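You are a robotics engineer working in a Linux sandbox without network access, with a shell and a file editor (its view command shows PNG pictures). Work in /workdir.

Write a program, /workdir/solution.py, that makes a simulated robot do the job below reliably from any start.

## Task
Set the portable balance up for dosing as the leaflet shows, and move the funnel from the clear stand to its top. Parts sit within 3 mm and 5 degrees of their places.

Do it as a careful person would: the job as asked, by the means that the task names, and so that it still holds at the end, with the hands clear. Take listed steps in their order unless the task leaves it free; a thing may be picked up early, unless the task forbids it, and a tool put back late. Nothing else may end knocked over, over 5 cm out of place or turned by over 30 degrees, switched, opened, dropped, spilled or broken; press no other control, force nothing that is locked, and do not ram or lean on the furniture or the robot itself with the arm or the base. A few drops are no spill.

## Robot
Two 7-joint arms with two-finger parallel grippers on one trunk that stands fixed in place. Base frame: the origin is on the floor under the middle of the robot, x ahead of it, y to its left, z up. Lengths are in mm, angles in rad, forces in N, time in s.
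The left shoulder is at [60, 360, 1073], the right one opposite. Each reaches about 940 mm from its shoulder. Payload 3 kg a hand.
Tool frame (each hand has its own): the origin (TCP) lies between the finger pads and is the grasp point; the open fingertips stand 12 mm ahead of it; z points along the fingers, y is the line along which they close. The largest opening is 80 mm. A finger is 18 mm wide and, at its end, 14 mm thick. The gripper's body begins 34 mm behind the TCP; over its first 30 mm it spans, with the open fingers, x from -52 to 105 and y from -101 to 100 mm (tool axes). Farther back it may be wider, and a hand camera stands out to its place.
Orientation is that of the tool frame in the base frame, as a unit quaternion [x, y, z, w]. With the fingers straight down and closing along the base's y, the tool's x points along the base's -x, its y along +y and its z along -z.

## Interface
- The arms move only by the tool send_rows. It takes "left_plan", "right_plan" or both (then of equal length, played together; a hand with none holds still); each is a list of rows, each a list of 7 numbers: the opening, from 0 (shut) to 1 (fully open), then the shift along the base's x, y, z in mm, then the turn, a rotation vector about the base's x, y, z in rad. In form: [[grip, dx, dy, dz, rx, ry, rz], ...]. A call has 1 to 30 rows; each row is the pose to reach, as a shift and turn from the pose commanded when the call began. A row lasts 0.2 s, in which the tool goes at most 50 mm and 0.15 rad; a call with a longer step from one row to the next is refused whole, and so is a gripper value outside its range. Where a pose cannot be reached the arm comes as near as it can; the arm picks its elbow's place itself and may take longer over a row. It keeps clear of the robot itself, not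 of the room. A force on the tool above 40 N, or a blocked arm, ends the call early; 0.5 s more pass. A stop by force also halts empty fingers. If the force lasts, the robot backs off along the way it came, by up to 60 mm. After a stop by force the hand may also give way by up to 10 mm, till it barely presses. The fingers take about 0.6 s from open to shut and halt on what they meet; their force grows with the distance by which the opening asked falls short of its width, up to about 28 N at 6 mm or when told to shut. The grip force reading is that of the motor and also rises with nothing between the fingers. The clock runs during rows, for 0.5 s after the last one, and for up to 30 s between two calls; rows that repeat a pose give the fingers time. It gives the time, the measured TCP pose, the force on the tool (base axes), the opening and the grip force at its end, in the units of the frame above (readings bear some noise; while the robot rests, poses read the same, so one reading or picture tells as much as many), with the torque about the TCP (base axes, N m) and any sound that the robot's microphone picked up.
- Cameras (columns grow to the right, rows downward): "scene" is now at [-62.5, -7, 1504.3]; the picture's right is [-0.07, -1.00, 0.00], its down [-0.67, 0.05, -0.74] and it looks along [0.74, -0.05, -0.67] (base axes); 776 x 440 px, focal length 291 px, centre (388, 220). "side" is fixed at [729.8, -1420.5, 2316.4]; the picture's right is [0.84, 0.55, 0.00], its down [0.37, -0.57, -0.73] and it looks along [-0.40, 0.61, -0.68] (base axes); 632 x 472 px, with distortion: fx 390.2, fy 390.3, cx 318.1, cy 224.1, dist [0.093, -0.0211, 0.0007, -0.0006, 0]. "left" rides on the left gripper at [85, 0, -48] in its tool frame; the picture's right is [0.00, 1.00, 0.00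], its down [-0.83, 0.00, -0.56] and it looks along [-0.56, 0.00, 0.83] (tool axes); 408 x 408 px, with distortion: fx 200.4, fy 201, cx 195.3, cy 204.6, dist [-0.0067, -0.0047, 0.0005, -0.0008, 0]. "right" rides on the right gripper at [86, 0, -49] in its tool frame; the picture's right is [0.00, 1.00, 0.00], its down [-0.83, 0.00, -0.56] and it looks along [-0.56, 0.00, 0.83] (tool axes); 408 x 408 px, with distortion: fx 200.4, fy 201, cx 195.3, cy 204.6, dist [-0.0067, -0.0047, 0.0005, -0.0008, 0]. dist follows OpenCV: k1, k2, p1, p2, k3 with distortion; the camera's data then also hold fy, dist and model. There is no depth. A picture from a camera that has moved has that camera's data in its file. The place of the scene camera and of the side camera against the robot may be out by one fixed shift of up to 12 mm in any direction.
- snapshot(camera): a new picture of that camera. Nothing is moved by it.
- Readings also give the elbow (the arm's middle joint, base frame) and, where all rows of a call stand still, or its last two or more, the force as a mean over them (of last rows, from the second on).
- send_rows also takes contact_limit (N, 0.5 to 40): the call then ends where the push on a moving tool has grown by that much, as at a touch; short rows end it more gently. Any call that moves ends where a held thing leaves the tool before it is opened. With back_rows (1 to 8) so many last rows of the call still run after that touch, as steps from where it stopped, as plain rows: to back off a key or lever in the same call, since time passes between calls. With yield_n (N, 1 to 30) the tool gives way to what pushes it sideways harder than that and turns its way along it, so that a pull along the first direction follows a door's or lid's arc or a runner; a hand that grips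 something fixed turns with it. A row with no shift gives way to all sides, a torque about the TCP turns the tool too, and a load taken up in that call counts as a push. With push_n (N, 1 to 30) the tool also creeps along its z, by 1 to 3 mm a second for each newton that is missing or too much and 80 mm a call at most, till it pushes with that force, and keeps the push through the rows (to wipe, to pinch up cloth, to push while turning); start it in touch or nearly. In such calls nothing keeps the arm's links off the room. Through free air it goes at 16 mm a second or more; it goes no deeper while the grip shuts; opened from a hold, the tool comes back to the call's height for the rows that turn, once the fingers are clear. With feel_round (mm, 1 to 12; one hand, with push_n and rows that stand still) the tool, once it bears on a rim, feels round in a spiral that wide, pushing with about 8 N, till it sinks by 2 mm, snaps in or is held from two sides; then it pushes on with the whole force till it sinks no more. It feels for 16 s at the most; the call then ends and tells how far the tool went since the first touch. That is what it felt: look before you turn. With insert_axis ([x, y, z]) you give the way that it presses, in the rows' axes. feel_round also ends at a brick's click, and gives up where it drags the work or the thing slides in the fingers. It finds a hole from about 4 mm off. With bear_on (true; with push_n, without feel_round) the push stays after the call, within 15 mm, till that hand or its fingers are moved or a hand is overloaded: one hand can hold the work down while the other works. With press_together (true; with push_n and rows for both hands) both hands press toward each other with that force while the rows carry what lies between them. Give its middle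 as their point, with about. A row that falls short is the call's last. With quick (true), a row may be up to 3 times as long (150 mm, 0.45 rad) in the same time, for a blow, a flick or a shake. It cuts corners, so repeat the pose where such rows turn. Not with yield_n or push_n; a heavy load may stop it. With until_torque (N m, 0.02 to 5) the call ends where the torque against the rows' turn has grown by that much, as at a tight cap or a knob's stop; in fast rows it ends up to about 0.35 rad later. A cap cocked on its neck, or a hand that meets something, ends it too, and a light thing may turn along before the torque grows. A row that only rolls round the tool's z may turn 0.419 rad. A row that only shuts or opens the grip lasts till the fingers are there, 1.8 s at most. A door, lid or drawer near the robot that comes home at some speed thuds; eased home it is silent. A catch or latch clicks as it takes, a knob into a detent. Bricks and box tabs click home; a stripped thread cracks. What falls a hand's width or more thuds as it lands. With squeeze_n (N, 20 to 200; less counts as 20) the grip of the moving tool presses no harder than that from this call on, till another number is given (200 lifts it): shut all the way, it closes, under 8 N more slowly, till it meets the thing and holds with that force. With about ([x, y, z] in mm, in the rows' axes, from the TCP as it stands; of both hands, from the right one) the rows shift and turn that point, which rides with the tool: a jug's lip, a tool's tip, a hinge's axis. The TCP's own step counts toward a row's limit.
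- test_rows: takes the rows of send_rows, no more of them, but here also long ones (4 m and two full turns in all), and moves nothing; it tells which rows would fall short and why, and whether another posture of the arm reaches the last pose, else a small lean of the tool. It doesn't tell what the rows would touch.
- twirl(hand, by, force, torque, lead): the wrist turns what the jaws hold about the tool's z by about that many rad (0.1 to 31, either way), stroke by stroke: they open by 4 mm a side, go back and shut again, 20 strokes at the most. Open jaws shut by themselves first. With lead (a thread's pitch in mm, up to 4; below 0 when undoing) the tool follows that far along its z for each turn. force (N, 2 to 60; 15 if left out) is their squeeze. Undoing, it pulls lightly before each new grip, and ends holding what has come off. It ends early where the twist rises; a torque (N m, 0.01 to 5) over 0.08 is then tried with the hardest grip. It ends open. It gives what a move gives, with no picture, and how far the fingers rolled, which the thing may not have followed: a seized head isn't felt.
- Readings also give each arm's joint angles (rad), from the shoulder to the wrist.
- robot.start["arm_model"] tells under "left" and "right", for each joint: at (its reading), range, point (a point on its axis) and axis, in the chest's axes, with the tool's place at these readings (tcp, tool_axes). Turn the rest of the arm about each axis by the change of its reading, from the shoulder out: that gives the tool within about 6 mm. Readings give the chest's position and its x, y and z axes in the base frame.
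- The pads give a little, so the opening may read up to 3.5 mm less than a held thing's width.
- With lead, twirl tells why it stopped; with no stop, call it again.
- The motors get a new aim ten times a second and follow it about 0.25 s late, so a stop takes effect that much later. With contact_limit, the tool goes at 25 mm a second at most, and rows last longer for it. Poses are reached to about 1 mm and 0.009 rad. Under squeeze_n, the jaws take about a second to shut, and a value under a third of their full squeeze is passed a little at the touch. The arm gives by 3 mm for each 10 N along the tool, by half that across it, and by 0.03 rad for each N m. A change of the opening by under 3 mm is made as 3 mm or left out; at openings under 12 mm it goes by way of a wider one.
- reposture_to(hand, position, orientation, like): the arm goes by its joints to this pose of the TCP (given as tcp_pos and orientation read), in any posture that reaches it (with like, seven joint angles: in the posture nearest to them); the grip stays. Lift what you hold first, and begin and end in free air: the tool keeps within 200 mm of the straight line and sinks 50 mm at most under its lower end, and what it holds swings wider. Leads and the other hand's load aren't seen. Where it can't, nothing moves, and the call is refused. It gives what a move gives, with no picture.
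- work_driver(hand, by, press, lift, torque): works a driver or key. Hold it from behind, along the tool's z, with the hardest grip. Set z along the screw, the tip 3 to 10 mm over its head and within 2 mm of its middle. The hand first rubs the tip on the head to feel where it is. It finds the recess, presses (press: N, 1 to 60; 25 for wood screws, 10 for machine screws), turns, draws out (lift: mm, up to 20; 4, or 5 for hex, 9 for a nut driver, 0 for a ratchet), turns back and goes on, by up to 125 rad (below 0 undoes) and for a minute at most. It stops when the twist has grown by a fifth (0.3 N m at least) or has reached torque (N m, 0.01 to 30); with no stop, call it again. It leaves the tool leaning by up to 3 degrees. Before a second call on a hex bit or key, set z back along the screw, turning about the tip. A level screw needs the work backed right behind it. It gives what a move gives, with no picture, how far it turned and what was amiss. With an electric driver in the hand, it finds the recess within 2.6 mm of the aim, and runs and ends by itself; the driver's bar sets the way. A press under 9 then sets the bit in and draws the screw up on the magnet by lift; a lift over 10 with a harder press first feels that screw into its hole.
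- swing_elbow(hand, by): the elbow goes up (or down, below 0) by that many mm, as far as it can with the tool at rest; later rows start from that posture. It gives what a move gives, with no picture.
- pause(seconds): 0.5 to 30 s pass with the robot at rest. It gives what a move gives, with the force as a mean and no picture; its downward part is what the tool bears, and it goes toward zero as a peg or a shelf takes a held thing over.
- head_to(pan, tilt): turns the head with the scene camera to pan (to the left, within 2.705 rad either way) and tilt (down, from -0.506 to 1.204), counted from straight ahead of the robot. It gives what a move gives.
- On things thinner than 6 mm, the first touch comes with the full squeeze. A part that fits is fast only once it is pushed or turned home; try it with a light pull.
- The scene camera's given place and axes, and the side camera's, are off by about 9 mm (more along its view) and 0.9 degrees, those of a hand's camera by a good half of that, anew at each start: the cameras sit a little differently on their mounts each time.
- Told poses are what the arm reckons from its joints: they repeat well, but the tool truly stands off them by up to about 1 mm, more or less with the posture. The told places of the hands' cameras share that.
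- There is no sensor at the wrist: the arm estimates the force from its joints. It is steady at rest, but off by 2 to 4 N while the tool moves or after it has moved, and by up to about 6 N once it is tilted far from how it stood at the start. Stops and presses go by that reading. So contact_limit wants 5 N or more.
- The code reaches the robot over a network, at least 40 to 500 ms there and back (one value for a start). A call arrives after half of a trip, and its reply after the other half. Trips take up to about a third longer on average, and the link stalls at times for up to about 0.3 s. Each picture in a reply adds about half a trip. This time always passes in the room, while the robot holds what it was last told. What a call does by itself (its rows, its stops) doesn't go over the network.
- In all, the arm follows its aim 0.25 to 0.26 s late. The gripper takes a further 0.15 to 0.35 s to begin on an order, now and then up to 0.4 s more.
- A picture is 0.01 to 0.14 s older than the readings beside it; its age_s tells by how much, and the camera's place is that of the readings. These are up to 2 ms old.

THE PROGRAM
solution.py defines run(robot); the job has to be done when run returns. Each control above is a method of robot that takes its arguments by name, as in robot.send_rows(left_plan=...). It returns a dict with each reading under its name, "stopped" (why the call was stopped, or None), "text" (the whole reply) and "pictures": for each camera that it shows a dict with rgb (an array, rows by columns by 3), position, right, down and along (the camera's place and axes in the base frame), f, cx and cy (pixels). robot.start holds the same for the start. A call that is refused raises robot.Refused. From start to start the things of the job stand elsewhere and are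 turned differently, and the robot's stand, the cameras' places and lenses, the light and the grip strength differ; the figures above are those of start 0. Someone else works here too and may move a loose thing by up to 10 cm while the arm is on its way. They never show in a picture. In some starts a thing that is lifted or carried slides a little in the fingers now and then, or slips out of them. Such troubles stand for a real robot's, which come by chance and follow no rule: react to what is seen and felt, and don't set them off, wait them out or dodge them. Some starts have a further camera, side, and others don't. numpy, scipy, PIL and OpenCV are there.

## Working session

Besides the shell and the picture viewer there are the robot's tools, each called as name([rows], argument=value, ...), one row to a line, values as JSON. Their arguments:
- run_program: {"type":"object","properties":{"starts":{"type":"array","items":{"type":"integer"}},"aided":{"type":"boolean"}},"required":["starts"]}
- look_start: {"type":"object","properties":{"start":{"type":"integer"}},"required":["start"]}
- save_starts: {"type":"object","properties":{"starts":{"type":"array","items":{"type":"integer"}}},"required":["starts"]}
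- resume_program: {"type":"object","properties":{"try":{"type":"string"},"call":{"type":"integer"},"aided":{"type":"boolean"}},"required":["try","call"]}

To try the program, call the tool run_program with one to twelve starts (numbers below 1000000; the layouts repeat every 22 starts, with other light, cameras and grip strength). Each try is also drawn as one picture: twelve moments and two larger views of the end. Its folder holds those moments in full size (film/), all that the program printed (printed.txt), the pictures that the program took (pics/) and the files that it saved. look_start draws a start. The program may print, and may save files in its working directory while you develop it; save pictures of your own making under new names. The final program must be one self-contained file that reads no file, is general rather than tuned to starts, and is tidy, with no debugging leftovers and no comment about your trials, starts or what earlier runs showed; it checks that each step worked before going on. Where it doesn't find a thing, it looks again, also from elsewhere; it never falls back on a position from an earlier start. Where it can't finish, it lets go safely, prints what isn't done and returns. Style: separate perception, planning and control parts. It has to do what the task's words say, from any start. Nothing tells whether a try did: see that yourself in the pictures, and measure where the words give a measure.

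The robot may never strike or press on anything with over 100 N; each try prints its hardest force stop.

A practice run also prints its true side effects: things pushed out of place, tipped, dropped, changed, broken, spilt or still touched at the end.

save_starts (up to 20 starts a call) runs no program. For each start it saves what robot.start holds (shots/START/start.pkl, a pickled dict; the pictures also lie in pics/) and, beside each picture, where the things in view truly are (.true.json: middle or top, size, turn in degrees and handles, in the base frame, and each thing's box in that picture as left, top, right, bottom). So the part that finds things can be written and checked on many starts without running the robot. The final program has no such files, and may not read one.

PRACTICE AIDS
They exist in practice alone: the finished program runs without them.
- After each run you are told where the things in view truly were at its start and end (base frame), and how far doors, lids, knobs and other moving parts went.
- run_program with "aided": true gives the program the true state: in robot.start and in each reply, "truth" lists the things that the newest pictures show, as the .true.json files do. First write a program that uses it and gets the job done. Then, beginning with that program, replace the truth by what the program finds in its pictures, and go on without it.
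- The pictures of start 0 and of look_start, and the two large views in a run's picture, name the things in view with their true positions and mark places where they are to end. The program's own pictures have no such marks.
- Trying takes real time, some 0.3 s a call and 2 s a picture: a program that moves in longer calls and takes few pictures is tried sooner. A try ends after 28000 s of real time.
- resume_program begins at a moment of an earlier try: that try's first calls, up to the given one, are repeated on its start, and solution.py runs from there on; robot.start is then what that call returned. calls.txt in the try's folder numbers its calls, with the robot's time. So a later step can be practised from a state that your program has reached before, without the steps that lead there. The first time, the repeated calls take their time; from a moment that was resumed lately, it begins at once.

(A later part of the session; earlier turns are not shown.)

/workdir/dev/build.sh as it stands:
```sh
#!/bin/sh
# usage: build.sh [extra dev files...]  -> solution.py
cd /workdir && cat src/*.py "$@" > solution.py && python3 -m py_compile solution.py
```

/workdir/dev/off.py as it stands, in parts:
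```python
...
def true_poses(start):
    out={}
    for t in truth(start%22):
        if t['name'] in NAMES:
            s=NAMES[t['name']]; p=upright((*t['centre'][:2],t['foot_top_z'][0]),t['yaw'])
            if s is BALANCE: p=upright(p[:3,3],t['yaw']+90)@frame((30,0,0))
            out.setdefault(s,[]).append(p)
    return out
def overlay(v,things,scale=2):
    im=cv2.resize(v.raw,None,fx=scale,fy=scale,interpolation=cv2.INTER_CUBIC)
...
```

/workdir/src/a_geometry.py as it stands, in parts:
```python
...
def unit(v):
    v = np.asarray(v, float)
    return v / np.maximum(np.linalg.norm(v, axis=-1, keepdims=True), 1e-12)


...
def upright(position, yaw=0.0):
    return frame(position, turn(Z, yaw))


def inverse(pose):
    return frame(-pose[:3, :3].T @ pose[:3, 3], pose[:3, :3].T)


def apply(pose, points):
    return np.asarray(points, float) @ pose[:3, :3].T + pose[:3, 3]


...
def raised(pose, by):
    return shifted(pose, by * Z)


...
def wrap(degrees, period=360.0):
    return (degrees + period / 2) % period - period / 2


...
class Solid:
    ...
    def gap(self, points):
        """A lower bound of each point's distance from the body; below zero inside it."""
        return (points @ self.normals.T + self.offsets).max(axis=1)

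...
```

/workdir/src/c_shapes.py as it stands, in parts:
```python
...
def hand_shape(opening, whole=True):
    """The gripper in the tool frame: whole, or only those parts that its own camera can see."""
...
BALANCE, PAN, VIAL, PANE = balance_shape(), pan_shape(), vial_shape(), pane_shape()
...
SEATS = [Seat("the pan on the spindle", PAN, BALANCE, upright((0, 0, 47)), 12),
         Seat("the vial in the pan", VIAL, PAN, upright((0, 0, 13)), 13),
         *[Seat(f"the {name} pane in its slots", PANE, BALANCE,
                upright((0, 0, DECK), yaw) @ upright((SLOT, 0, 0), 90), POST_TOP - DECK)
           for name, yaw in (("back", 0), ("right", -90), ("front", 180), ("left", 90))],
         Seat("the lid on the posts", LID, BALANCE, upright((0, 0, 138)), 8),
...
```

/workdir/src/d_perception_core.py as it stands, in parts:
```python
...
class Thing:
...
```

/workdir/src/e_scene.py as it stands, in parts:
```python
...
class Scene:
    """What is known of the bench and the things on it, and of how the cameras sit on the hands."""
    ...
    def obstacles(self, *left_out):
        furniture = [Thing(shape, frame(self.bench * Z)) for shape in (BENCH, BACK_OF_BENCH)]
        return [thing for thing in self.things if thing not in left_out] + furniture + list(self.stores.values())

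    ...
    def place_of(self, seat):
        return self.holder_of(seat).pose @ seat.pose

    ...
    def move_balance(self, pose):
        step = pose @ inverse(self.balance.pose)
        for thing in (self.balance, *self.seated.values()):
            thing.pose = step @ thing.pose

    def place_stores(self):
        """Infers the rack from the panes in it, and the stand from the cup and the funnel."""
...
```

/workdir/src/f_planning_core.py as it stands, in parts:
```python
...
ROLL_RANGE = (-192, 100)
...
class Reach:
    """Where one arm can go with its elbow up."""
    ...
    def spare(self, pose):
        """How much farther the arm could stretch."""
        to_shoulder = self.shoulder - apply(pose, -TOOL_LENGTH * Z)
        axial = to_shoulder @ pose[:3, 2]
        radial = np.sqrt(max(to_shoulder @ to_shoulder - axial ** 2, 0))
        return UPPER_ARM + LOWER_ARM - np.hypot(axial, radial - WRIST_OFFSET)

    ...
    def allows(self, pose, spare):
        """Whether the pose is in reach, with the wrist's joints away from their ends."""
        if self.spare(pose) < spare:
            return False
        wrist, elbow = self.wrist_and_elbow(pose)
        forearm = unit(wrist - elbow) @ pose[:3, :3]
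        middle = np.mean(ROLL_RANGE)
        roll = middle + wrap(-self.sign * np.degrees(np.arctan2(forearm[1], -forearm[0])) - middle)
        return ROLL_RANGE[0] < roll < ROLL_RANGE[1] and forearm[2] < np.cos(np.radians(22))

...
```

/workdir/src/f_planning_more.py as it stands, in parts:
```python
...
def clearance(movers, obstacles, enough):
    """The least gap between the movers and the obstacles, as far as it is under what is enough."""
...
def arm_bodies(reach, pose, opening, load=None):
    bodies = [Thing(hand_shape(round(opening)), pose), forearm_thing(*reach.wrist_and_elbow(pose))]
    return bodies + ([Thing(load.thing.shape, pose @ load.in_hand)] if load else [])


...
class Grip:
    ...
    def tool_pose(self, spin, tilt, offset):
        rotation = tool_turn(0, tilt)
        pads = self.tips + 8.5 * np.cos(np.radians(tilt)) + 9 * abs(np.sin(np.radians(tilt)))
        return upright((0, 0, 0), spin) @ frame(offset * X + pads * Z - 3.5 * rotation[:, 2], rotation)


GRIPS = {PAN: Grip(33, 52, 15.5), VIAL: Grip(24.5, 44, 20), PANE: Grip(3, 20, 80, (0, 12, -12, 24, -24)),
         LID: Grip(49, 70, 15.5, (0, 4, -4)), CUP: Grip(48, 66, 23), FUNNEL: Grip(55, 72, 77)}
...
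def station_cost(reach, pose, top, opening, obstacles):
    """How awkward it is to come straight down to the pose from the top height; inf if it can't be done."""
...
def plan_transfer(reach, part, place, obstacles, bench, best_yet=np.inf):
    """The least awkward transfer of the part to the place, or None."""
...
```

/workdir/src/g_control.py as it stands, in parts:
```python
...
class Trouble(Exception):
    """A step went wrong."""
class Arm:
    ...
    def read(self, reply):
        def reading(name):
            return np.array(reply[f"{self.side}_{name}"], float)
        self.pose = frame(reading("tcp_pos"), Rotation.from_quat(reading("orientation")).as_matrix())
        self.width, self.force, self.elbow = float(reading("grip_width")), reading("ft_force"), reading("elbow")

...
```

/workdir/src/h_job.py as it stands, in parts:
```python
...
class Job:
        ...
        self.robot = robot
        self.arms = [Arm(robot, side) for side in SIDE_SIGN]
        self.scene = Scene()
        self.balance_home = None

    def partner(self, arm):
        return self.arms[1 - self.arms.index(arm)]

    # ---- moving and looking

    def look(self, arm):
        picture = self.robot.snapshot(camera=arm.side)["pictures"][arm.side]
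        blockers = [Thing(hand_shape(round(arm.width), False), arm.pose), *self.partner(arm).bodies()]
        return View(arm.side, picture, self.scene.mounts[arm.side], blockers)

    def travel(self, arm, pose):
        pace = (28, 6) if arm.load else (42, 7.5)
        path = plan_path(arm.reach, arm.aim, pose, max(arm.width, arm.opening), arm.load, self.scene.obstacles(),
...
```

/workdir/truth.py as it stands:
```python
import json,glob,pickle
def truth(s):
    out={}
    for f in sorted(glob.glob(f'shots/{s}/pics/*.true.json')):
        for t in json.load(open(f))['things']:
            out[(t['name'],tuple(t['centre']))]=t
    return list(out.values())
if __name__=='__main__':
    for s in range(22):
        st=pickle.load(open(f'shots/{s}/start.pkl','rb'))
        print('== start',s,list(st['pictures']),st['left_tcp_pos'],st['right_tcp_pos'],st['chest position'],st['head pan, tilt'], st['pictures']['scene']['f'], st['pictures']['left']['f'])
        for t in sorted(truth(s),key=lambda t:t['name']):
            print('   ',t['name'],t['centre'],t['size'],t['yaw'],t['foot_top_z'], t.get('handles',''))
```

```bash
            for shape in self.scene.missing():
                self.scene.seek(views, shape, HOW_MANY[shape])
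            if not self.scene.missing():
                self.balance_home = self.scene.balance.pose
                return
        raise Trouble("could not find the " + ", ".join(shape.name for shape in self.scene.missing()))

    def find_again(self, arm, shape, views):
        """Seeks things that are not where they were: in the views at hand, then from elsewhere."""
        count = len(self.scene.waiting[shape])
        if self.scene.seek(views, shape, count):
            return
        self.rise(arm)
        self.park(self.partner(arm))
        for looks in SURVEYS:
            for seeker in (arm, self.partner(arm)):
                if self.scene.seek(self.survey(seeker, looks), shape, count):
                    return
        raise Trouble(f"could not find the {shape.name}")

    def rise(self, arm):
        """Goes straight up till the fingertips, or the foot of what they hold, are over everything loose."""
        lowest = (arm.pose @ arm.load.in_hand)[2, 3] if arm.load else arm.pose[2, 3] - 15
        by = max(self.scene.bench + CRUISING_HEIGHT - lowest, 0)
        return by < 1 or arm.move_straight(raised(arm.aim, by), 20)

    # ---- the balance

    def bring_balance_into_reach(self):
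        """Slides the balance a little by its two front posts, if a pane's slots are out of reach."""
        scene, balance = self.scene, self.scene.balance
        reach = min(self.arms, key=lambda arm: np.linalg.norm(
            arm.reach.shoulder - scene.waiting[PANE][0].position)).reach
        spare = pane_reach(reach, balance.pose)
        if spare > AMPLE_REACH - 8:
            return
        beside = [thing for thing in scene.obstacles(balance, *scene.seated.values()) if thing.shape is not BENCH]
        goal = plan_balance_move(reach, balance, self.balance_home, beside)
        if pane_reach(reach, goal) < max(spare + 5, AMPLE_REACH - 8 if scene.waiting[PAN] else SPARE_REACH):
            return
        grasps = {arm: post_grasp(arm.reach.sign, 15) for arm in self.arms}
        for arm, grasp in grasps.items():
            self.rise(arm)
            self.park(arm)
        for arm, grasp in grasps.items():
            arm.opening = 36
            self.travel(arm, raised(balance.pose @ grasp, 60))
        views = [self.look(arm) for arm in self.arms]
        if not scene.confirm(views, balance):
            raise Trouble("the balance is not where it was")
        drive({arm: arm.reach.line(arm.aim, raised(balance.pose @ grasp, 30), 10) for arm, grasp in grasps.items()})
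        if not drive({arm: arm.reach.line(arm.aim, balance.pose @ grasp, 4) for arm, grasp in grasps.items()},
                     contact_limit=GENTLE_CONTACT):
            raise Trouble("a finger met something at the balance's posts")
        for arm in self.arms:
            arm.opening = 0
        drive({arm: [arm.aim] * 5 for arm in self.arms})
        steps = sliding(balance.pose, goal, 3)
        drive({arm: [step @ grasp for step in steps] for arm, grasp in grasps.items()})
        for arm in self.arms:
            arm.opening = 36
        drive({arm: [arm.aim] * 5 for arm in self.arms})
        drive({arm: arm.reach.line(arm.aim, raised(arm.aim, 60), 12) for arm in self.arms})
        scene.move_balance(goal)
        if not scene.confirm([self.look(arm) for arm in self.arms], balance):
            raise Trouble("the balance did not follow the hands")
        for arm in self.arms:
            self.park(arm)

    # ---- one part

    def choose_transfer(self, seat):
        scene, chosen = self.scene, None
        for part in scene.waiting[seat.part]:
            for arm in sorted(self.arms, key=lambda arm: -arm.reach.spare(part.pose)):
                transfer = plan_transfer(arm.reach, part, scene.place_of(seat), scene.obstacles(part), scene.bench,
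                                         chosen[1].cost - 0.3 if chosen else np.inf)
                chosen = (arm, transfer) if transfer else chosen
        if not chosen:
            raise Trouble(f"the {seat.part.name} or its place is out of reach")
        return chosen

    def post_observer(self, arm, transfer, seat):
        """Sets the other hand's camera where it sees the part enter its seat."""
        observer, scene = self.partner(arm), self.scene
        hover = raised(transfer.goal, seat.depth + HOVER_GAP)
        poses = [pose @ transfer.grasp for pose in (hover, transfer.goal, transfer.source,
                                                    raised(transfer.source, CRUISING_HEIGHT))]
        worker = [body for pose in poses for body in arm_bodies(arm.reach, pose, GRIPS[seat.part].opening)]
        sights = apply(hover, seat.part.corners[::3])
        wish = (280, yaw_of(scene.balance.pose) - observer.reach.sign * 55, 58)
        pose = plan_view(observer.reach, hover[:3, 3], wish, sights, scene.obstacles(), worker + arm.bodies(),
                         arm.reach.angles(poses[0])[0])
        if pose is None:
            raise Trouble("no place to watch from")
        observer.opening = FULL_OPENING
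        self.travel(observer, pose)

    def pick_up(self, arm, transfer):
        """Takes the part, after looking at it on the way down. False if it had to be sought anew."""
        scene, part, grip = self.scene, transfer.part, GRIPS[transfer.part.shape]
        on_part = inverse(part.pose) @ transfer.source @ transfer.grasp
        just_over = part.shape.height - grip.tips + 10
        arm.opening = grip.opening
        self.travel(arm, raised(part.pose @ on_part, scene.bench + CRUISING_HEIGHT - part.position[2] - grip.tips))
        for height in (just_over, 0, None):
            view = self.look(arm)
            if not scene.confirm([view], part):
                self.rise(arm)
                self.find_again(arm, part.shape, [self.look(arm)])
                return False
            if height == just_over:
                arm.move_straight(raised(part.pose @ on_part, just_over))
            elif height == 0:
                arm.settle(raised(part.pose @ on_part, just_over))
                if arm.lower(just_over, 4) > 2:
                    raise Trouble(f"a finger met something at the {part.shape.name}")
        in_hand = inverse(arm.pose) @ part.pose
        arm.set_opening(0)
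        if not -4.5 < arm.width - grip.width < 2.5 or arm.width < 1:
            arm.set_opening(grip.opening)
            raise Trouble(f"the {part.shape.name} was not between the fingers")
        in_hand[1, 3] -= apply(in_hand, grip.tips * Z)[1]
        scene.waiting[part.shape].remove(part)
        arm.load = Load(part, in_hand)
        if not (arm.move_straight(raised(arm.aim, 30), 6) and self.rise(arm)):
            raise Trouble(f"lifting the {part.shape.name} was stopped")
        return True

    def line_up(self, arm, seat):
        """Brings the held part over its seat, as both cameras see it."""
        scene, load = self.scene, arm.load
        for _ in range(5):
            views = [self.look(arm), self.look(self.partner(arm))]
            if not scene.measure_held(views, load, arm.pose, seat):
                raise Trouble(f"the {seat.part.name} is not in the hand as it should be")
            hover = raised(nearest_like(seat.part, scene.place_of(seat), load.thing.pose), seat.depth + HOVER_GAP)
            miss = twist_between(load.thing.pose, hover)
            if np.linalg.norm(miss[:2]) < 0.5 and abs(miss[2]) < 2 and np.degrees(np.linalg.norm(miss[3:])) < 0.7:
                break
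            arm.settle(hover @ inverse(load.in_hand))
        return (arm.pose @ load.in_hand)[2, 3] - scene.place_of(seat)[2, 3]

    def put_in(self, arm, transfer, seat):
        scene, load = self.scene, arm.load
        goal = nearest_like(seat.part, scene.place_of(seat), transfer.goal)
        hover = raised(goal, seat.depth + HOVER_GAP)
        high = raised(hover, max(scene.bench + CRUISING_HEIGHT - hover[2, 3], 12))
        self.travel(arm, high @ inverse(load.in_hand))
        arm.move_straight(hover @ inverse(load.in_hand), 12)
        for _ in range(3):
            height = self.line_up(arm, seat)
            top = arm.aim
            left = arm.lower(min(height - 0.5, HOVER_GAP + 8), 1.5)
            if left < 1.5 and height > HOVER_GAP + 9:
                left = arm.lower(height - HOVER_GAP - 8.5, 3, 10)
            left = (arm.pose @ load.in_hand)[2, 3] - scene.place_of(seat)[2, 3]
            if left < 0.5 * seat.depth:
                break
            arm.move_straight(top, 5)
        else:
            raise Trouble(f"the {seat.part.name} would not go in")
        load.thing.pose = arm.pose @ load.in_hand
        arm.set_opening(GRIPS[seat.part].opening)
        arm.load = None
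        arm.move_straight(raised(arm.aim, seat.part.height - GRIPS[seat.part].tips + 35), 8)
        return load.thing

    def mount(self, seat):
        for _ in range(ATTEMPTS):
            arm, transfer = self.choose_transfer(seat)
            self.post_observer(arm, transfer, seat)
            if not self.pick_up(arm, transfer):
                continue
            part = self.put_in(arm, transfer, seat)
            miss = self.scene.measure_seated([self.look(arm), self.look(self.partner(arm))], part, seat)
            self.scene.seated[seat] = part
            self.rise(arm)
            return
        raise Trouble(f"could not take the {seat.part.name}")

    def do(self):
        self.find_everything()
        for seat in SEATS:
            if self.scene.waiting[PANE] and seat.part is not VIAL:
                self.bring_balance_into_reach()
            self.mount(seat)
        for arm in self.arms:
            self.park(arm)


def run(robot):
    job = Job(robot)
    try:
        job.do()
    except Trouble as trouble:
        print("Stopped:", trouble)
E
cat > dev/trace.py <<'E'


# ---- development tracing (not part of the final program)
import time as _time, pickle as _pickle, traceback as _tb
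np.set_printoptions(precision=1,suppress=True,linewidth=220)
_LOG=[]; _N=[0]; _EV=[]
def _log(*a): _LOG.append('%d '%_N[0]+' '.join(str(x) for x in a))
def _p(p): return '(%.1f %.1f %.1f y%.1f l%.1f)'%(*p[:3,3],yaw_of(p),lean_of(p))
class _Robot:
    def __init__(s,r): s._r=r; s.start=r.start; s.Refused=r.Refused; s.truth=None
    def __getattr__(s,name):
        f=getattr(s._r,name)
        def g(**k):
            _N[0]+=1; rep=f(**k)
            if name=='send_rows':
                for side in('left','right'):
                    if side+'_plan' in k:
                        pl=k[side+'_plan']
                        _log('   rows',side[0],len(pl),np.array(pl[-1][1:4]),'g%.0f'%(pl[-1][0]*80),{a:b for a,b in k.items() if 'plan' not in a} or '','->',np.array(rep[side+'_tcp_pos']),'f',np.array(rep[side+'_ft_force']),'w',rep[side+'_grip_width'],'t',rep['time'],'q7 %.2f'%rep[side+'_joint angles'][6],*(['STOP',rep['stopped']] if rep['stopped'] else []))
                if rep['stopped'] or any(w in rep['text'] for w in ('sound','heard','thud','click','short')): _log('   TEXT',' | '.join(l for l in rep['text'].split('\n') if not l.startswith(('left_','right_','chest','head','time')))[:400])
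            if rep.get('truth'): s.truth=rep['truth']
            return rep
        return g
def _wrap(owner,name,show):
    f=owner[name] if isinstance(owner,dict) else getattr(owner,name)
    def g(*a,**k):
        t=_time.process_time(); r=f(*a,**k)
        try:
            s=show(r,*a,**k)
            if s is not None: _log(name,s,'[%.1fs]'%(_time.process_time()-t))
        except Exception as e: _log(name,'logfail',repr(e))
        return r
    if isinstance(owner,dict): owner[name]=g
    else: setattr(owner,name,g)
_JOB=[None]
def _truth(shape,pose):
    tr=_JOB[0].robot.truth
    if not tr: return ''
    tr=tr if isinstance(tr,list) else tr.get('things',[])
    c=apply(pose,(-30,0,73) if shape is BALANCE else shape.height/2*Z)
    key={'pan':'vial pan','vial':'dosing vial','cup':'funnel cup','funnel':'powder funnel','pane':'glass pane'}.get(shape.name,shape.name)
    m=[t for t in tr if key in t['name']]
    if not m: return ''
    t=min(m,key=lambda t:np.linalg.norm(c-t['centre']))
    return ' TRUE %s err %s yaw %s tilt %s'%(t['centre'],c-t['centre'],t['yaw'],t.get('tilt'))
def _ev(kind,views,things,**k): _EV.append(dict(kind=kind,n=_N[0],views=[(v.n,v.camera,v.pose,v.told,[(b.shape.name,getattr(b.shape,'key',None),b.pose) for b in v.blockers]) for v in views],things=[(t.shape.name,t.pose) for t in things],**k))
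_hs=hand_shape
def hand_shape(o,w=True):
    s=_hs(o,w); s.key=(o,w); return s
def _look(r,s,arm): r.n=_N[0]
_wrap(Job,'look',_look)
def _seen(r,s,views,t,others=None):
    _ev('seen',views,[t]+[o for o in (others or s.things) if o is not t],mounts=dict(s.mounts),bench=s.bench)
    return '%s %s %s %s%s'%(t.shape.name,r,_p(t.pose),' '.join('%.2f'%support([v],t,others or s.things) for v in views) if len(views)<4 else '%.2f'%support(views,t,others or s.things),_truth(t.shape,t.pose))
_wrap(Scene,'is_seen',_seen)
_wrap(Scene,'calibrate',lambda r,s,v:'%.1f %s'%(s.bench,[twist_between(np.eye(4),m)*[1,1,1,57,57,57] for m in s.mounts.values()]))
_wrap(Scene,'seek',lambda r,s,v,shape,n:'%s %s %s'%(shape.name,r,[_p(t.pose)+'%.2f'%support(v,t,s.things) for t in s.waiting[shape]]))
def _held(r,s,v,load,tool,seat):
    m=twist_between(nearest_like(seat.part,s.place_of(seat),load.thing.pose),load.thing.pose)*[1,1,1,57.3,57.3,57.3]
    return '%s %s off seat %s'%(seat.part.name,r,m)
_wrap(Scene,'measure_held',_held)
_wrap(Scene,'measure_seated',lambda r,s,v,part,seat:'%s %s %s'%(seat.name,None if r is None else np.array(r),twist_between(nearest_like(seat.part,s.place_of(seat),part.pose),part.pose)*[1,1,1,57.3,57.3,57.3]))
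_wrap(Job,'choose_transfer',lambda r,s,seat:'%s %s cost %.1f grasp %s pick %s spare %.0f place %s spare %.0f'%(seat.name,r[0].side,r[1].cost,r[1].grasp[:3,3],r[0].reach.angles(r[1].source@r[1].grasp),r[0].reach.spare(r[1].source@r[1].grasp),r[0].reach.angles(r[1].goal@r[1].grasp),r[0].reach.spare(r[1].goal@r[1].grasp)))
_wrap(globals(),'plan_view',lambda r,reach,*a:None if r is None else '%s %s'%(r[:3,3],reach.angles(r)))
_wrap(globals(),'plan_balance_move',lambda r,reach,*a:'%s %.0f'%(_p(r),pane_reach(reach,r)))
_init=Job.__init__
def _jinit(s,robot): _init(s,robot); _JOB[0]=s
Job.__init__=_jinit
_tinit=Trouble.__init__
def _tr(s,*a): Exception.__init__(s,*a); _log('TROUBLE',*a)
Trouble.__init__=_tr
_run=run
def run(robot):
    try: _run(_Robot(robot))
    except Exception: _log(_tb.format_exc()); raise
    finally:
        open('log.txt','w').write('\n'.join(_LOG)+'\n'); _pickle.dump(_EV,open('events.pkl','wb'))
E
dev/build.sh dev/trace.py && cat > dev/t_plan.py <<'E'
exec(open('/workdir/dev/off.py').read())
class A:
    def __init__(s,side): s.side=side; s.reach=Reach(side,(60,360*SIDE_SIGN[side],1073))
for s in map(int,sys.argv[1:]):
    T=true_poses(s); j=Job.__new__(Job); j.arms=[A('left'),A('right')]; sc=j.scene=Scene()
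    for sh,ps in T.items(): sc.waiting[sh]=[Thing(sh,p) for p in ps]
    sc.place_stores(); home=sc.balance.pose; out=[]; t0=time.time()
    for seat in SEATS:
        reach=j.arms[0].reach; spare=pane_reach(reach,sc.balance.pose)
        if sc.waiting[PANE] and seat.part is not VIAL and spare<=AMPLE_REACH-8:
            g=plan_balance_move(reach,sc.balance,home,[t for t in sc.obstacles(sc.balance,*sc.seated.values()) if t.shape is not BENCH])
            if pane_reach(reach,g)>=max(spare+5,AMPLE_REACH-8 if sc.waiting[PAN] else SPARE_REACH):
                sc.move_balance(g); out.append('B%s%.0f/%.0f'%((g-home)[:2,3].round(),yaw_of(g),pane_reach(reach,g)))
        try: arm,tr=j.choose_transfer(seat)
        except Trouble as e: out.append('FAIL '+seat.name); tr=Transfer(0,sc.waiting[seat.part][0],None,None,sc.place_of(seat))
        else: out.append('%s%s%.1f(%.0f>%.0f,%.0f,%.0f)'%(seat.part.name[:2],arm.side[0].upper(),tr.cost,arm.reach.angles(tr.source@tr.grasp)[0],*arm.reach.angles(tr.goal@tr.grasp)[:2],tr.grasp[0,3]))
        sc.waiting[seat.part].remove(tr.part); tr.part.pose=tr.goal; sc.seated[seat]=tr.part
    print(s,*out,'%.0fs'%(time.time()-t0))
E
python3 dev/t_plan.py 0 1
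```

```text
0 B[-43.   0.]15/24 paR0.1(-4>15,-0,0) viR1.0(-4>15,-0,0) FAIL the back pane in its slots paR2.1(-3>15,25,-1) paL0.5(-3>-75,5,-0) paL0.1(-3>15,5,-0) liL3.1(-55>-45,25,-1) cuR4.0(-14>-0,15,-1) fuR0.2(1>-0,10,-1) 10s
1 B[-33.  28.]18/28 paR0.3(-3>18,5,-0) viR1.2(1>18,5,-0) paL3.8(15>-72,30,-14) paR1.8(15>18,20,-13) paL0.3(15>-73,5,-0) paL0.8(15>-163,-10,1) liL1.3(-16>3,25,-0) cuR4.1(15>2,15,-1) fuR0.2(0>2,10,-1) 8s
```

```bash
cd /workdir && cat > /tmp/t.py <<'E'
exec(open('/workdir/dev/off.py').read())
reach=Reach('left',(60,360,1073)); B=Thing(BALANCE,upright((767,-50,725),15)); seat=SEATS[2]
for off in (0,-12,-24):
  for tilt in (15,20,25,30,35,40):
    for turned in (0,180):
        pose=B.pose@seat.pose@upright((0,0,0),turned)@GRIPS[PANE].tool_pose(0,tilt,off)
        if reach.spare(pose)<0: continue
        h=hand_shape(20)
        print(off,tilt,turned,pose[:3,3],'spare %.0f %.0f'%(reach.spare(pose),reach.spare(raised(pose,120))),reach.allows(pose,0),[round(min(s.gap(apply(inverse(B.pose)@pose,p.skin)).min() for s in BALANCE.solids)) for p in h.solids])
E
python3 /tmp/t.py
```

```text
0 25 180 [821.77 -33.79 865.38] spare 2 -1 True [21, 53, 16, 14, 87, 37, 23, 37, 23]
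0 30 180 [821.7  -33.53 865.59] spare 10 9 True [18, 54, 16, 10, 78, 37, 21, 37, 21]
0 35 180 [821.63 -33.28 865.69] spare 17 18 True [16, 53, 16, 7, 68, 36, 19, 36, 19]
0 40 180 [821.57 -33.05 865.68] spare 23 26 True [13, 53, 15, 4, 59, 36, 17, 36, 17]
-12 20 180 [818.74 -22.47 865.05] spare 0 -4 True [21, 52, 27, 20, 95, 25, 17, 25, 17]
-12 25 180 [818.67 -22.2  865.38] spare 9 6 True [19, 53, 28, 17, 87, 25, 15, 25, 15]
-12 30 180 [818.6  -21.94 865.59] spare 17 16 True [17, 54, 28, 15, 78, 25, 13, 25, 13]
-12 35 180 [818.53 -21.69 865.69] spare 24 25 True [15, 53, 28, 13, 68, 24, 12, 24, 12]
-12 40 180 [818.47 -21.46 865.68] spare 30 33 True [12, 53, 27, 9, 65, 24, 10, 24, 12]
-24 20 180 [815.63 -10.88 865.05] spare 8 3 True [21, 52, 39, 23, 95, 13, 9, 13, 11]
-24 25 180 [815.56 -10.61 865.38] spare 17 13 True [19, 53, 40, 21, 87, 13, 9, 13, 11]
-24 30 180 [815.49 -10.35 865.59] spare 24 23 True [17, 54, 40, 19, 78, 13, 9, 13, 11]
-24 35 180 [815.42 -10.1  865.69] spare 31 32 True [15, 53, 40, 17, 72, 12, 9, 12, 10]
-24 40 180 [815.36  -9.87 865.68] spare 37 40 True [12, 53, 39, 15, 70, 12, 9, 12, 10]
```

```bash
cd /workdir && cat > /tmp/t.py <<'E'
exec(open('/workdir/dev/off.py').read())
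reach=Reach('left',(60,360,1073)); seat=SEATS[2]
T=true_poses(0); sc=Scene()
for sh,ps in T.items(): sc.waiting[sh]=[Thing(sh,p) for p in ps]
sc.place_stores(); sc.move_balance(upright((767,-50,725),15))
part=sc.waiting[PANE][0]
for off,tilt in ((-24,30),(-12,30),(0,35)):
    g=GRIPS[PANE].tool_pose(0,tilt,off)
    for nm,p in (('pick',part.pose),('place',sc.place_of(seat)@upright((0,0,0),180))):
        pose=p@g
        print(nm,station_cost(reach,pose,984,20,sc.obstacles(part)),reach.allows(pose,0),reach.allows(raised(pose,984-pose[2,3]),0),[(o.shape.name,[round(clearance([b],[o],40)) for b in arm_bodies(reach,pose,20)]) for o in sc.obstacles(part) if clearance(arm_bodies(reach,pose,20),[o],40)<40])
E
python3 /tmp/t.py
```

```text
pick inf False True [('pane', [8, 40]), ('pane', [20, 40]), ('pane', [19, 40])]
place 1.207884036945875 True True [('balance', [9, 40])]
pick inf False True [('pane', [8, 40]), ('pane', [20, 40]), ('pane', [19, 40])]
place 1.8369106832546862 True True [('balance', [13, 40])]
pick inf False False [('pane', [8, 40]), ('pane', [19, 40]), ('pane', [17, 40])]
place 2.580965912322912 True True [('balance', [7, 40])]
```

```bash
cd /workdir && python3 - <<'E'
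import re,glob
import numpy as np
for f in sorted(glob.glob('runs/00[4-8]_start0/printed.txt')):
    L=[l for l in open(f) if ' q [' in l]
    for i,l in enumerate(L):
        q=np.degrees(eval(l.split(' q ')[1].split(']')[0]+']')).round().astype(int)
        if q[5]<14 or (i and last<14): print(f[5:8],l[:32],l.split('err')[1].split(' f ')[0],q)
        last=q[5]
E
```

```text
008 right go [ 800. -267.  860.] err  [-0.1  0.1 -0.9] [-0.03  0.06  0.11] [   6   42   -2  102  -31    3 -144]
008 right go [ 820. -334.  870.] err  [ 0.4  1.5 -0.2] [-0.03  0.17  0.11] [  -7   43    7   98  -31    5 -153]
008 right go [ 870. -300.  870.] err  [-0.2 -0.4  0.5] [-0.12  0.23 -0.3 ] [   6   52   -7   87  -29   -5 -146]
008 right go [ 700. -300. 1000.] err  [ 0.   0.5 -0.2] [-0.25  0.03  0.04] [  -3   12    6  127  -24    7 -154]
008 left go [ 650.  200. 1000.] err   [0.  0.5 0. ] [ 0.03 -0.3  -0.11] [  -3    8   15  131  -47   11 -125]
008 left go [700. 200. 870.] err [-0  [-0.1 -0.6 -0.1] [-0.08 -0.19 -0.14] [  8  31   0 114 -76   5 -97]
008 left go [820. 125. 870.] err [-0  [-0.7  0.2  0.5] [ 0.07  0.03 -0.22] [   4   49   14   85  -55   20 -121]
```

```bash
cd /workdir && python3 - <<'E'
s=open('src/f_planning_core.py').read()
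s=s.replace('''        forearm = unit(wrist - elbow) @ pose[:3, :3]
        middle = np.mean(ROLL_RANGE)
        roll = middle + wrap(-self.sign * np.degrees(np.arctan2(forearm[1], -forearm[0])) - middle)
        return ROLL_RANGE[0] < roll < ROLL_RANGE[1] and forearm[2] < np.cos(np.radians(22))''','''        outward = unit(unit(wrist - elbow) + unit(wrist - self.shoulder)) @ pose[:3, :3]
        middle = np.mean(ROLL_RANGE)
        roll = middle + wrap(-self.sign * np.degrees(np.arctan2(outward[1], -outward[0])) - middle)
        return ROLL_RANGE[0] < roll < ROLL_RANGE[1] and outward[2] < np.cos(np.radians(20))''')
open('src/f_planning_core.py','w').write(s)
s=open('src/h_job.py').read()
a=s.index("        scene, chosen = self.scene, None"); b=s.index("    def post_observer")
s=s[:a]+'''        scene, parts = self.scene, self.scene.waiting[seat.part]
        for arm in self.arms_by_nearness(parts[0]):
            best = None
            for part in parts:
                best = plan_transfer(arm.reach, part, scene.place_of(seat), scene.obstacles(part), scene.bench,
                                     best.cost - 0.2 if best else np.inf) or best
            if best:
                return arm, best
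        raise Trouble(f"the {seat.part.name} or its place is out of reach")

'''+s[b:]
s=s.replace('''        reach = min(self.arms, key=lambda arm: np.linalg.norm(
            arm.reach.shoulder - scene.waiting[PANE][0].position)).reach
''','''        reach = self.arms_by_nearness(scene.waiting[PANE][0])[0].reach
''').replace('''    # ---- moving and looking
''','''    def arms_by_nearness(self, thing):
        return sorted(self.arms, key=lambda arm: np.linalg.norm(arm.reach.shoulder - thing.position))

    # ---- moving and looking
''')
open('src/h_job.py','w').write(s)
E
(python3 dev/t_plan.py 0 1 2 3 4 5 6 7 8 9 10 > /tmp/p1 & python3 dev/t_plan.py 11 12 13 14 15 16 17 18 19 20 21 > /tmp/p2; wait); cat /tmp/p1 /tmp/p2
```

```text
0 B[-43.   0.]15/24 paR0.1(-4>15,-0,0) viR1.0(-4>15,-0,0) paL3.8(-3>-75,35,-14) paL3.5(-3>15,30,-26) paL0.5(-3>-75,5,-0) paL0.1(-3>15,5,-0) liL3.1(-55>-45,25,-1) cuR4.0(-14>-0,15,-1) fuR0.2(1>-0,10,-1) 9s
1 B[-33.  28.]18/28 paR0.3(-3>18,5,-0) viR1.2(1>18,5,-0) paL3.6(15>-73,35,-14) paL3.4(15>18,35,-14) paL0.5(15>-73,5,-0) paL0.8(15>-163,-10,1) liL1.3(-16>3,25,-0) cuR4.1(15>2,15,-1) fuR0.2(0>2,10,-1) 4s
2 B[-40.  15.]15/27 paR0.4(-33>15,5,-0) viR1.1(-6>15,5,-0) paL3.6(-14>-75,35,-14) paL2.6(-14>15,35,-14) paL0.6(-14>-75,5,-0) paL0.1(-14>15,5,-0) liL4.0(-189>-180,-35,1) cuR4.0(-11>-0,15,-1) fuR0.3(4>-0,10,-1) 6s
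3 B[-33.  28.]18/28 paR0.3(-1>18,5,-0) viR1.2(-4>18,5,-0) paL3.4(5>-73,35,-14) paL3.3(5>18,35,-14) paL0.5(5>-73,5,-0) paL0.1(5>17,5,-0) liL0.5(-8>-28,15,-1) cuR4.1(13>2,15,-1) fuR0.2(-2>2,10,-1) 4s
4 B[-33.  28.]18/28 paR0.4(-9>18,5,-0) viR1.2(5>18,5,-0) paL3.6(-1>-72,30,-14) paL3.4(-1>18,35,-14) paL0.4(-1>-73,5,-0) paL0.1(-1>17,5,-0) liL0.5(26>-28,15,-1) cuR4.1(-35>2,15,-1) fuR0.2(-5>2,10,-1) 4s
5 B[-33.  28.]18/28 paR0.4(5>18,5,-0) viR1.2(6>18,5,-0) paL3.7(-22>-72,30,-14) paL3.8(-22>18,30,-14) paL0.5(-22>-73,5,-0) paL0.2(-22>17,5,-0) liL2.1(-11>32,25,-1) cuR4.0(-1>2,15,-1) fuR0.2(-1>2,10,-1) 5s
6 B[-33.  28.]18/28 paR0.4(28>18,5,-0) viR1.3(26>18,5,-0) paL3.5(22>-73,35,-14) paL3.5(22>18,35,-14) paL0.5(22>-73,5,-0) paL0.2(22>17,5,-0) liL2.2(-6>3,25,-0) cuR6.3(7>2,20,-1) fuR0.2(7>2,10,-1) 5s
7 paR2.7(-1>0,10,-1) viR1.6(7>0,10,-1) B[-42.   7.]15/27 paL3.7(1>-75,35,-14) paL3.3(1>15,35,-14) paL0.5(1>-75,5,-0) paL0.1(1>15,5,-0) liL0.6(-44>-30,15,-1) cuR5.2(-17>15,30,-2) fuR1.2(-2>-0,25,-1) 5s
8 B[-33.  28.]18/28 FAIL the pan on the spindle viR1.2(-7>18,5,-0) paL3.6(32>-73,35,-14) paL3.5(32>18,35,-14) paL0.5(32>-73,5,-0) paL0.2(32>17,5,-0) FAIL the lid on the posts cuR4.1(36>2,15,-1) fuR0.2(6>2,10,-1) 8s
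9 B[-33.  28.]18/28 paR0.3(-4>18,5,-0) viR2.5(80>18,10,-1) paL3.6(-6>-72,30,-14) paL3.3(-6>18,35,-14) paL0.6(-6>-73,5,-0) paL0.1(-6>17,5,-0) liL2.5(-11>3,25,-0) cuR4.1(-29>2,15,-1) fuR0.2(1>2,10,-1) 5s
10 B[-33.  28.]18/28 paR0.4(7>18,5,-0) viR1.3(20>18,10,-1) paL3.3(9>-73,35,-14) paL3.2(9>18,35,-14) paL0.5(9>-73,5,-0) paL0.1(9>17,5,-0) liL1.9(-9>3,25,-0) cuR4.1(38>2,15,-1) fuR0.2(-7>2,10,-1) 5s
11 B[-33.  28.]18/28 paR0.4(10>18,5,-0) viR1.2(5>18,5,-0) paL3.4(2>-73,35,-14) paL3.4(2>18,35,-14) paL0.4(2>-73,5,-0) paL2.4(2>17,25,-25) liL8.3(-175>-162,-45,6) cuR5.1(9>2,20,-1) fuR0.2(-6>2,10,-1) 6sTraceback (most recent call last):
  File "/workdir/dev/t_plan.py", line 7, in <module>
    sc.place_stores(); home=sc.balance.pose; out=[]; t0=time.time()
                            ^^^^^^^^^^
  File "<string>", line 682, in balance
IndexError: list index out of range
```

```bash
cd /workdir && sed -i 's/^    return out\ndef overlay//' dev/off.py && python3 - <<'E'
s=open('/workdir/dev/off.py').read()
s=s.replace("            out.setdefault(s,[]).append(p)\n","            out.setdefault(s,[]).append(p)\n    out.setdefault(BALANCE,[upright((810,-50,725))])\n")
open('/workdir/dev/off.py','w').write(s)
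E
dev/build.sh dev/trace.py; python3 dev/t_plan.py 12 13 14 15 16 17 18 19 20 21 > /tmp/p2 2>&1 &
```

```text
(no output)
```

run_program(starts=[1], aided=true)

```text
start 1: the program ran to its end; ended at 178 s after 99 calls; force stops 0; side effects: none; picture: runs/010_start1/film.png
truly, at the start (base frame, mm): black vial pan middle [615.0, -124.0, 738.0], turned -93.0 degrees; dosing vial middle [635.0, -288.0, 753.0], turned -89.0 degrees; glass pane middle [684.0, 237.0, 782.0], turned 15.0 degrees; glass pane middle [695.0, 199.0, 782.0], turned 15.0 degrees; glass pane middle [705.0, 160.0, 782.0], turned 15.0 degrees; glass pane middle [716.0, 122.0, 782.0], turned 15.0 degrees; shield lid middle [879.0, 203.0, 740.0], turned -91.0 degrees; black funnel cup middle [870.0, -246.0, 810.0], turned -120.0 degrees; powder funnel middle [835.0, -306.0, 795.0], turned -120.0 degrees; pane rack middle [700.0, 180.0, 739.0], turned -75.0 degrees; clear stand middle [852.0, -277.0, 767.0], turned -120.0 degrees; portable balance middle [780.0, -50.0, 798.0], turned -90.0 degrees
truly, at the end (base frame, mm): black vial pan middle [778.0, -24.0, 787.0], turned -76.0 degrees; dosing vial middle [635.0, -288.0, 753.0], turned -89.0 degrees; glass pane middle [684.0, 237.0, 782.0], turned 15.0 degrees; glass pane middle [695.0, 199.0, 782.0], turned 15.0 degrees; glass pane middle [705.0, 160.0, 782.0], turned 15.0 degrees; glass pane middle [716.0, 122.0, 782.0], turned 15.0 degrees; shield lid middle [879.0, 203.0, 740.0], turned -91.0 degrees; black funnel cup middle [870.0, -246.0, 810.0], turned -120.0 degrees; powder funnel middle [835.0, -306.0, 795.0], turned -120.0 degrees; clear stand middle [852.0, -277.0, 767.0], turned -120.0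 degrees; pane rack middle [700.0, 180.0, 739.0], turned -75.0 degrees; portable balance middle [749.0, -33.0, 798.0], turned -73.0 degrees
Stopped: could not take the vial
```

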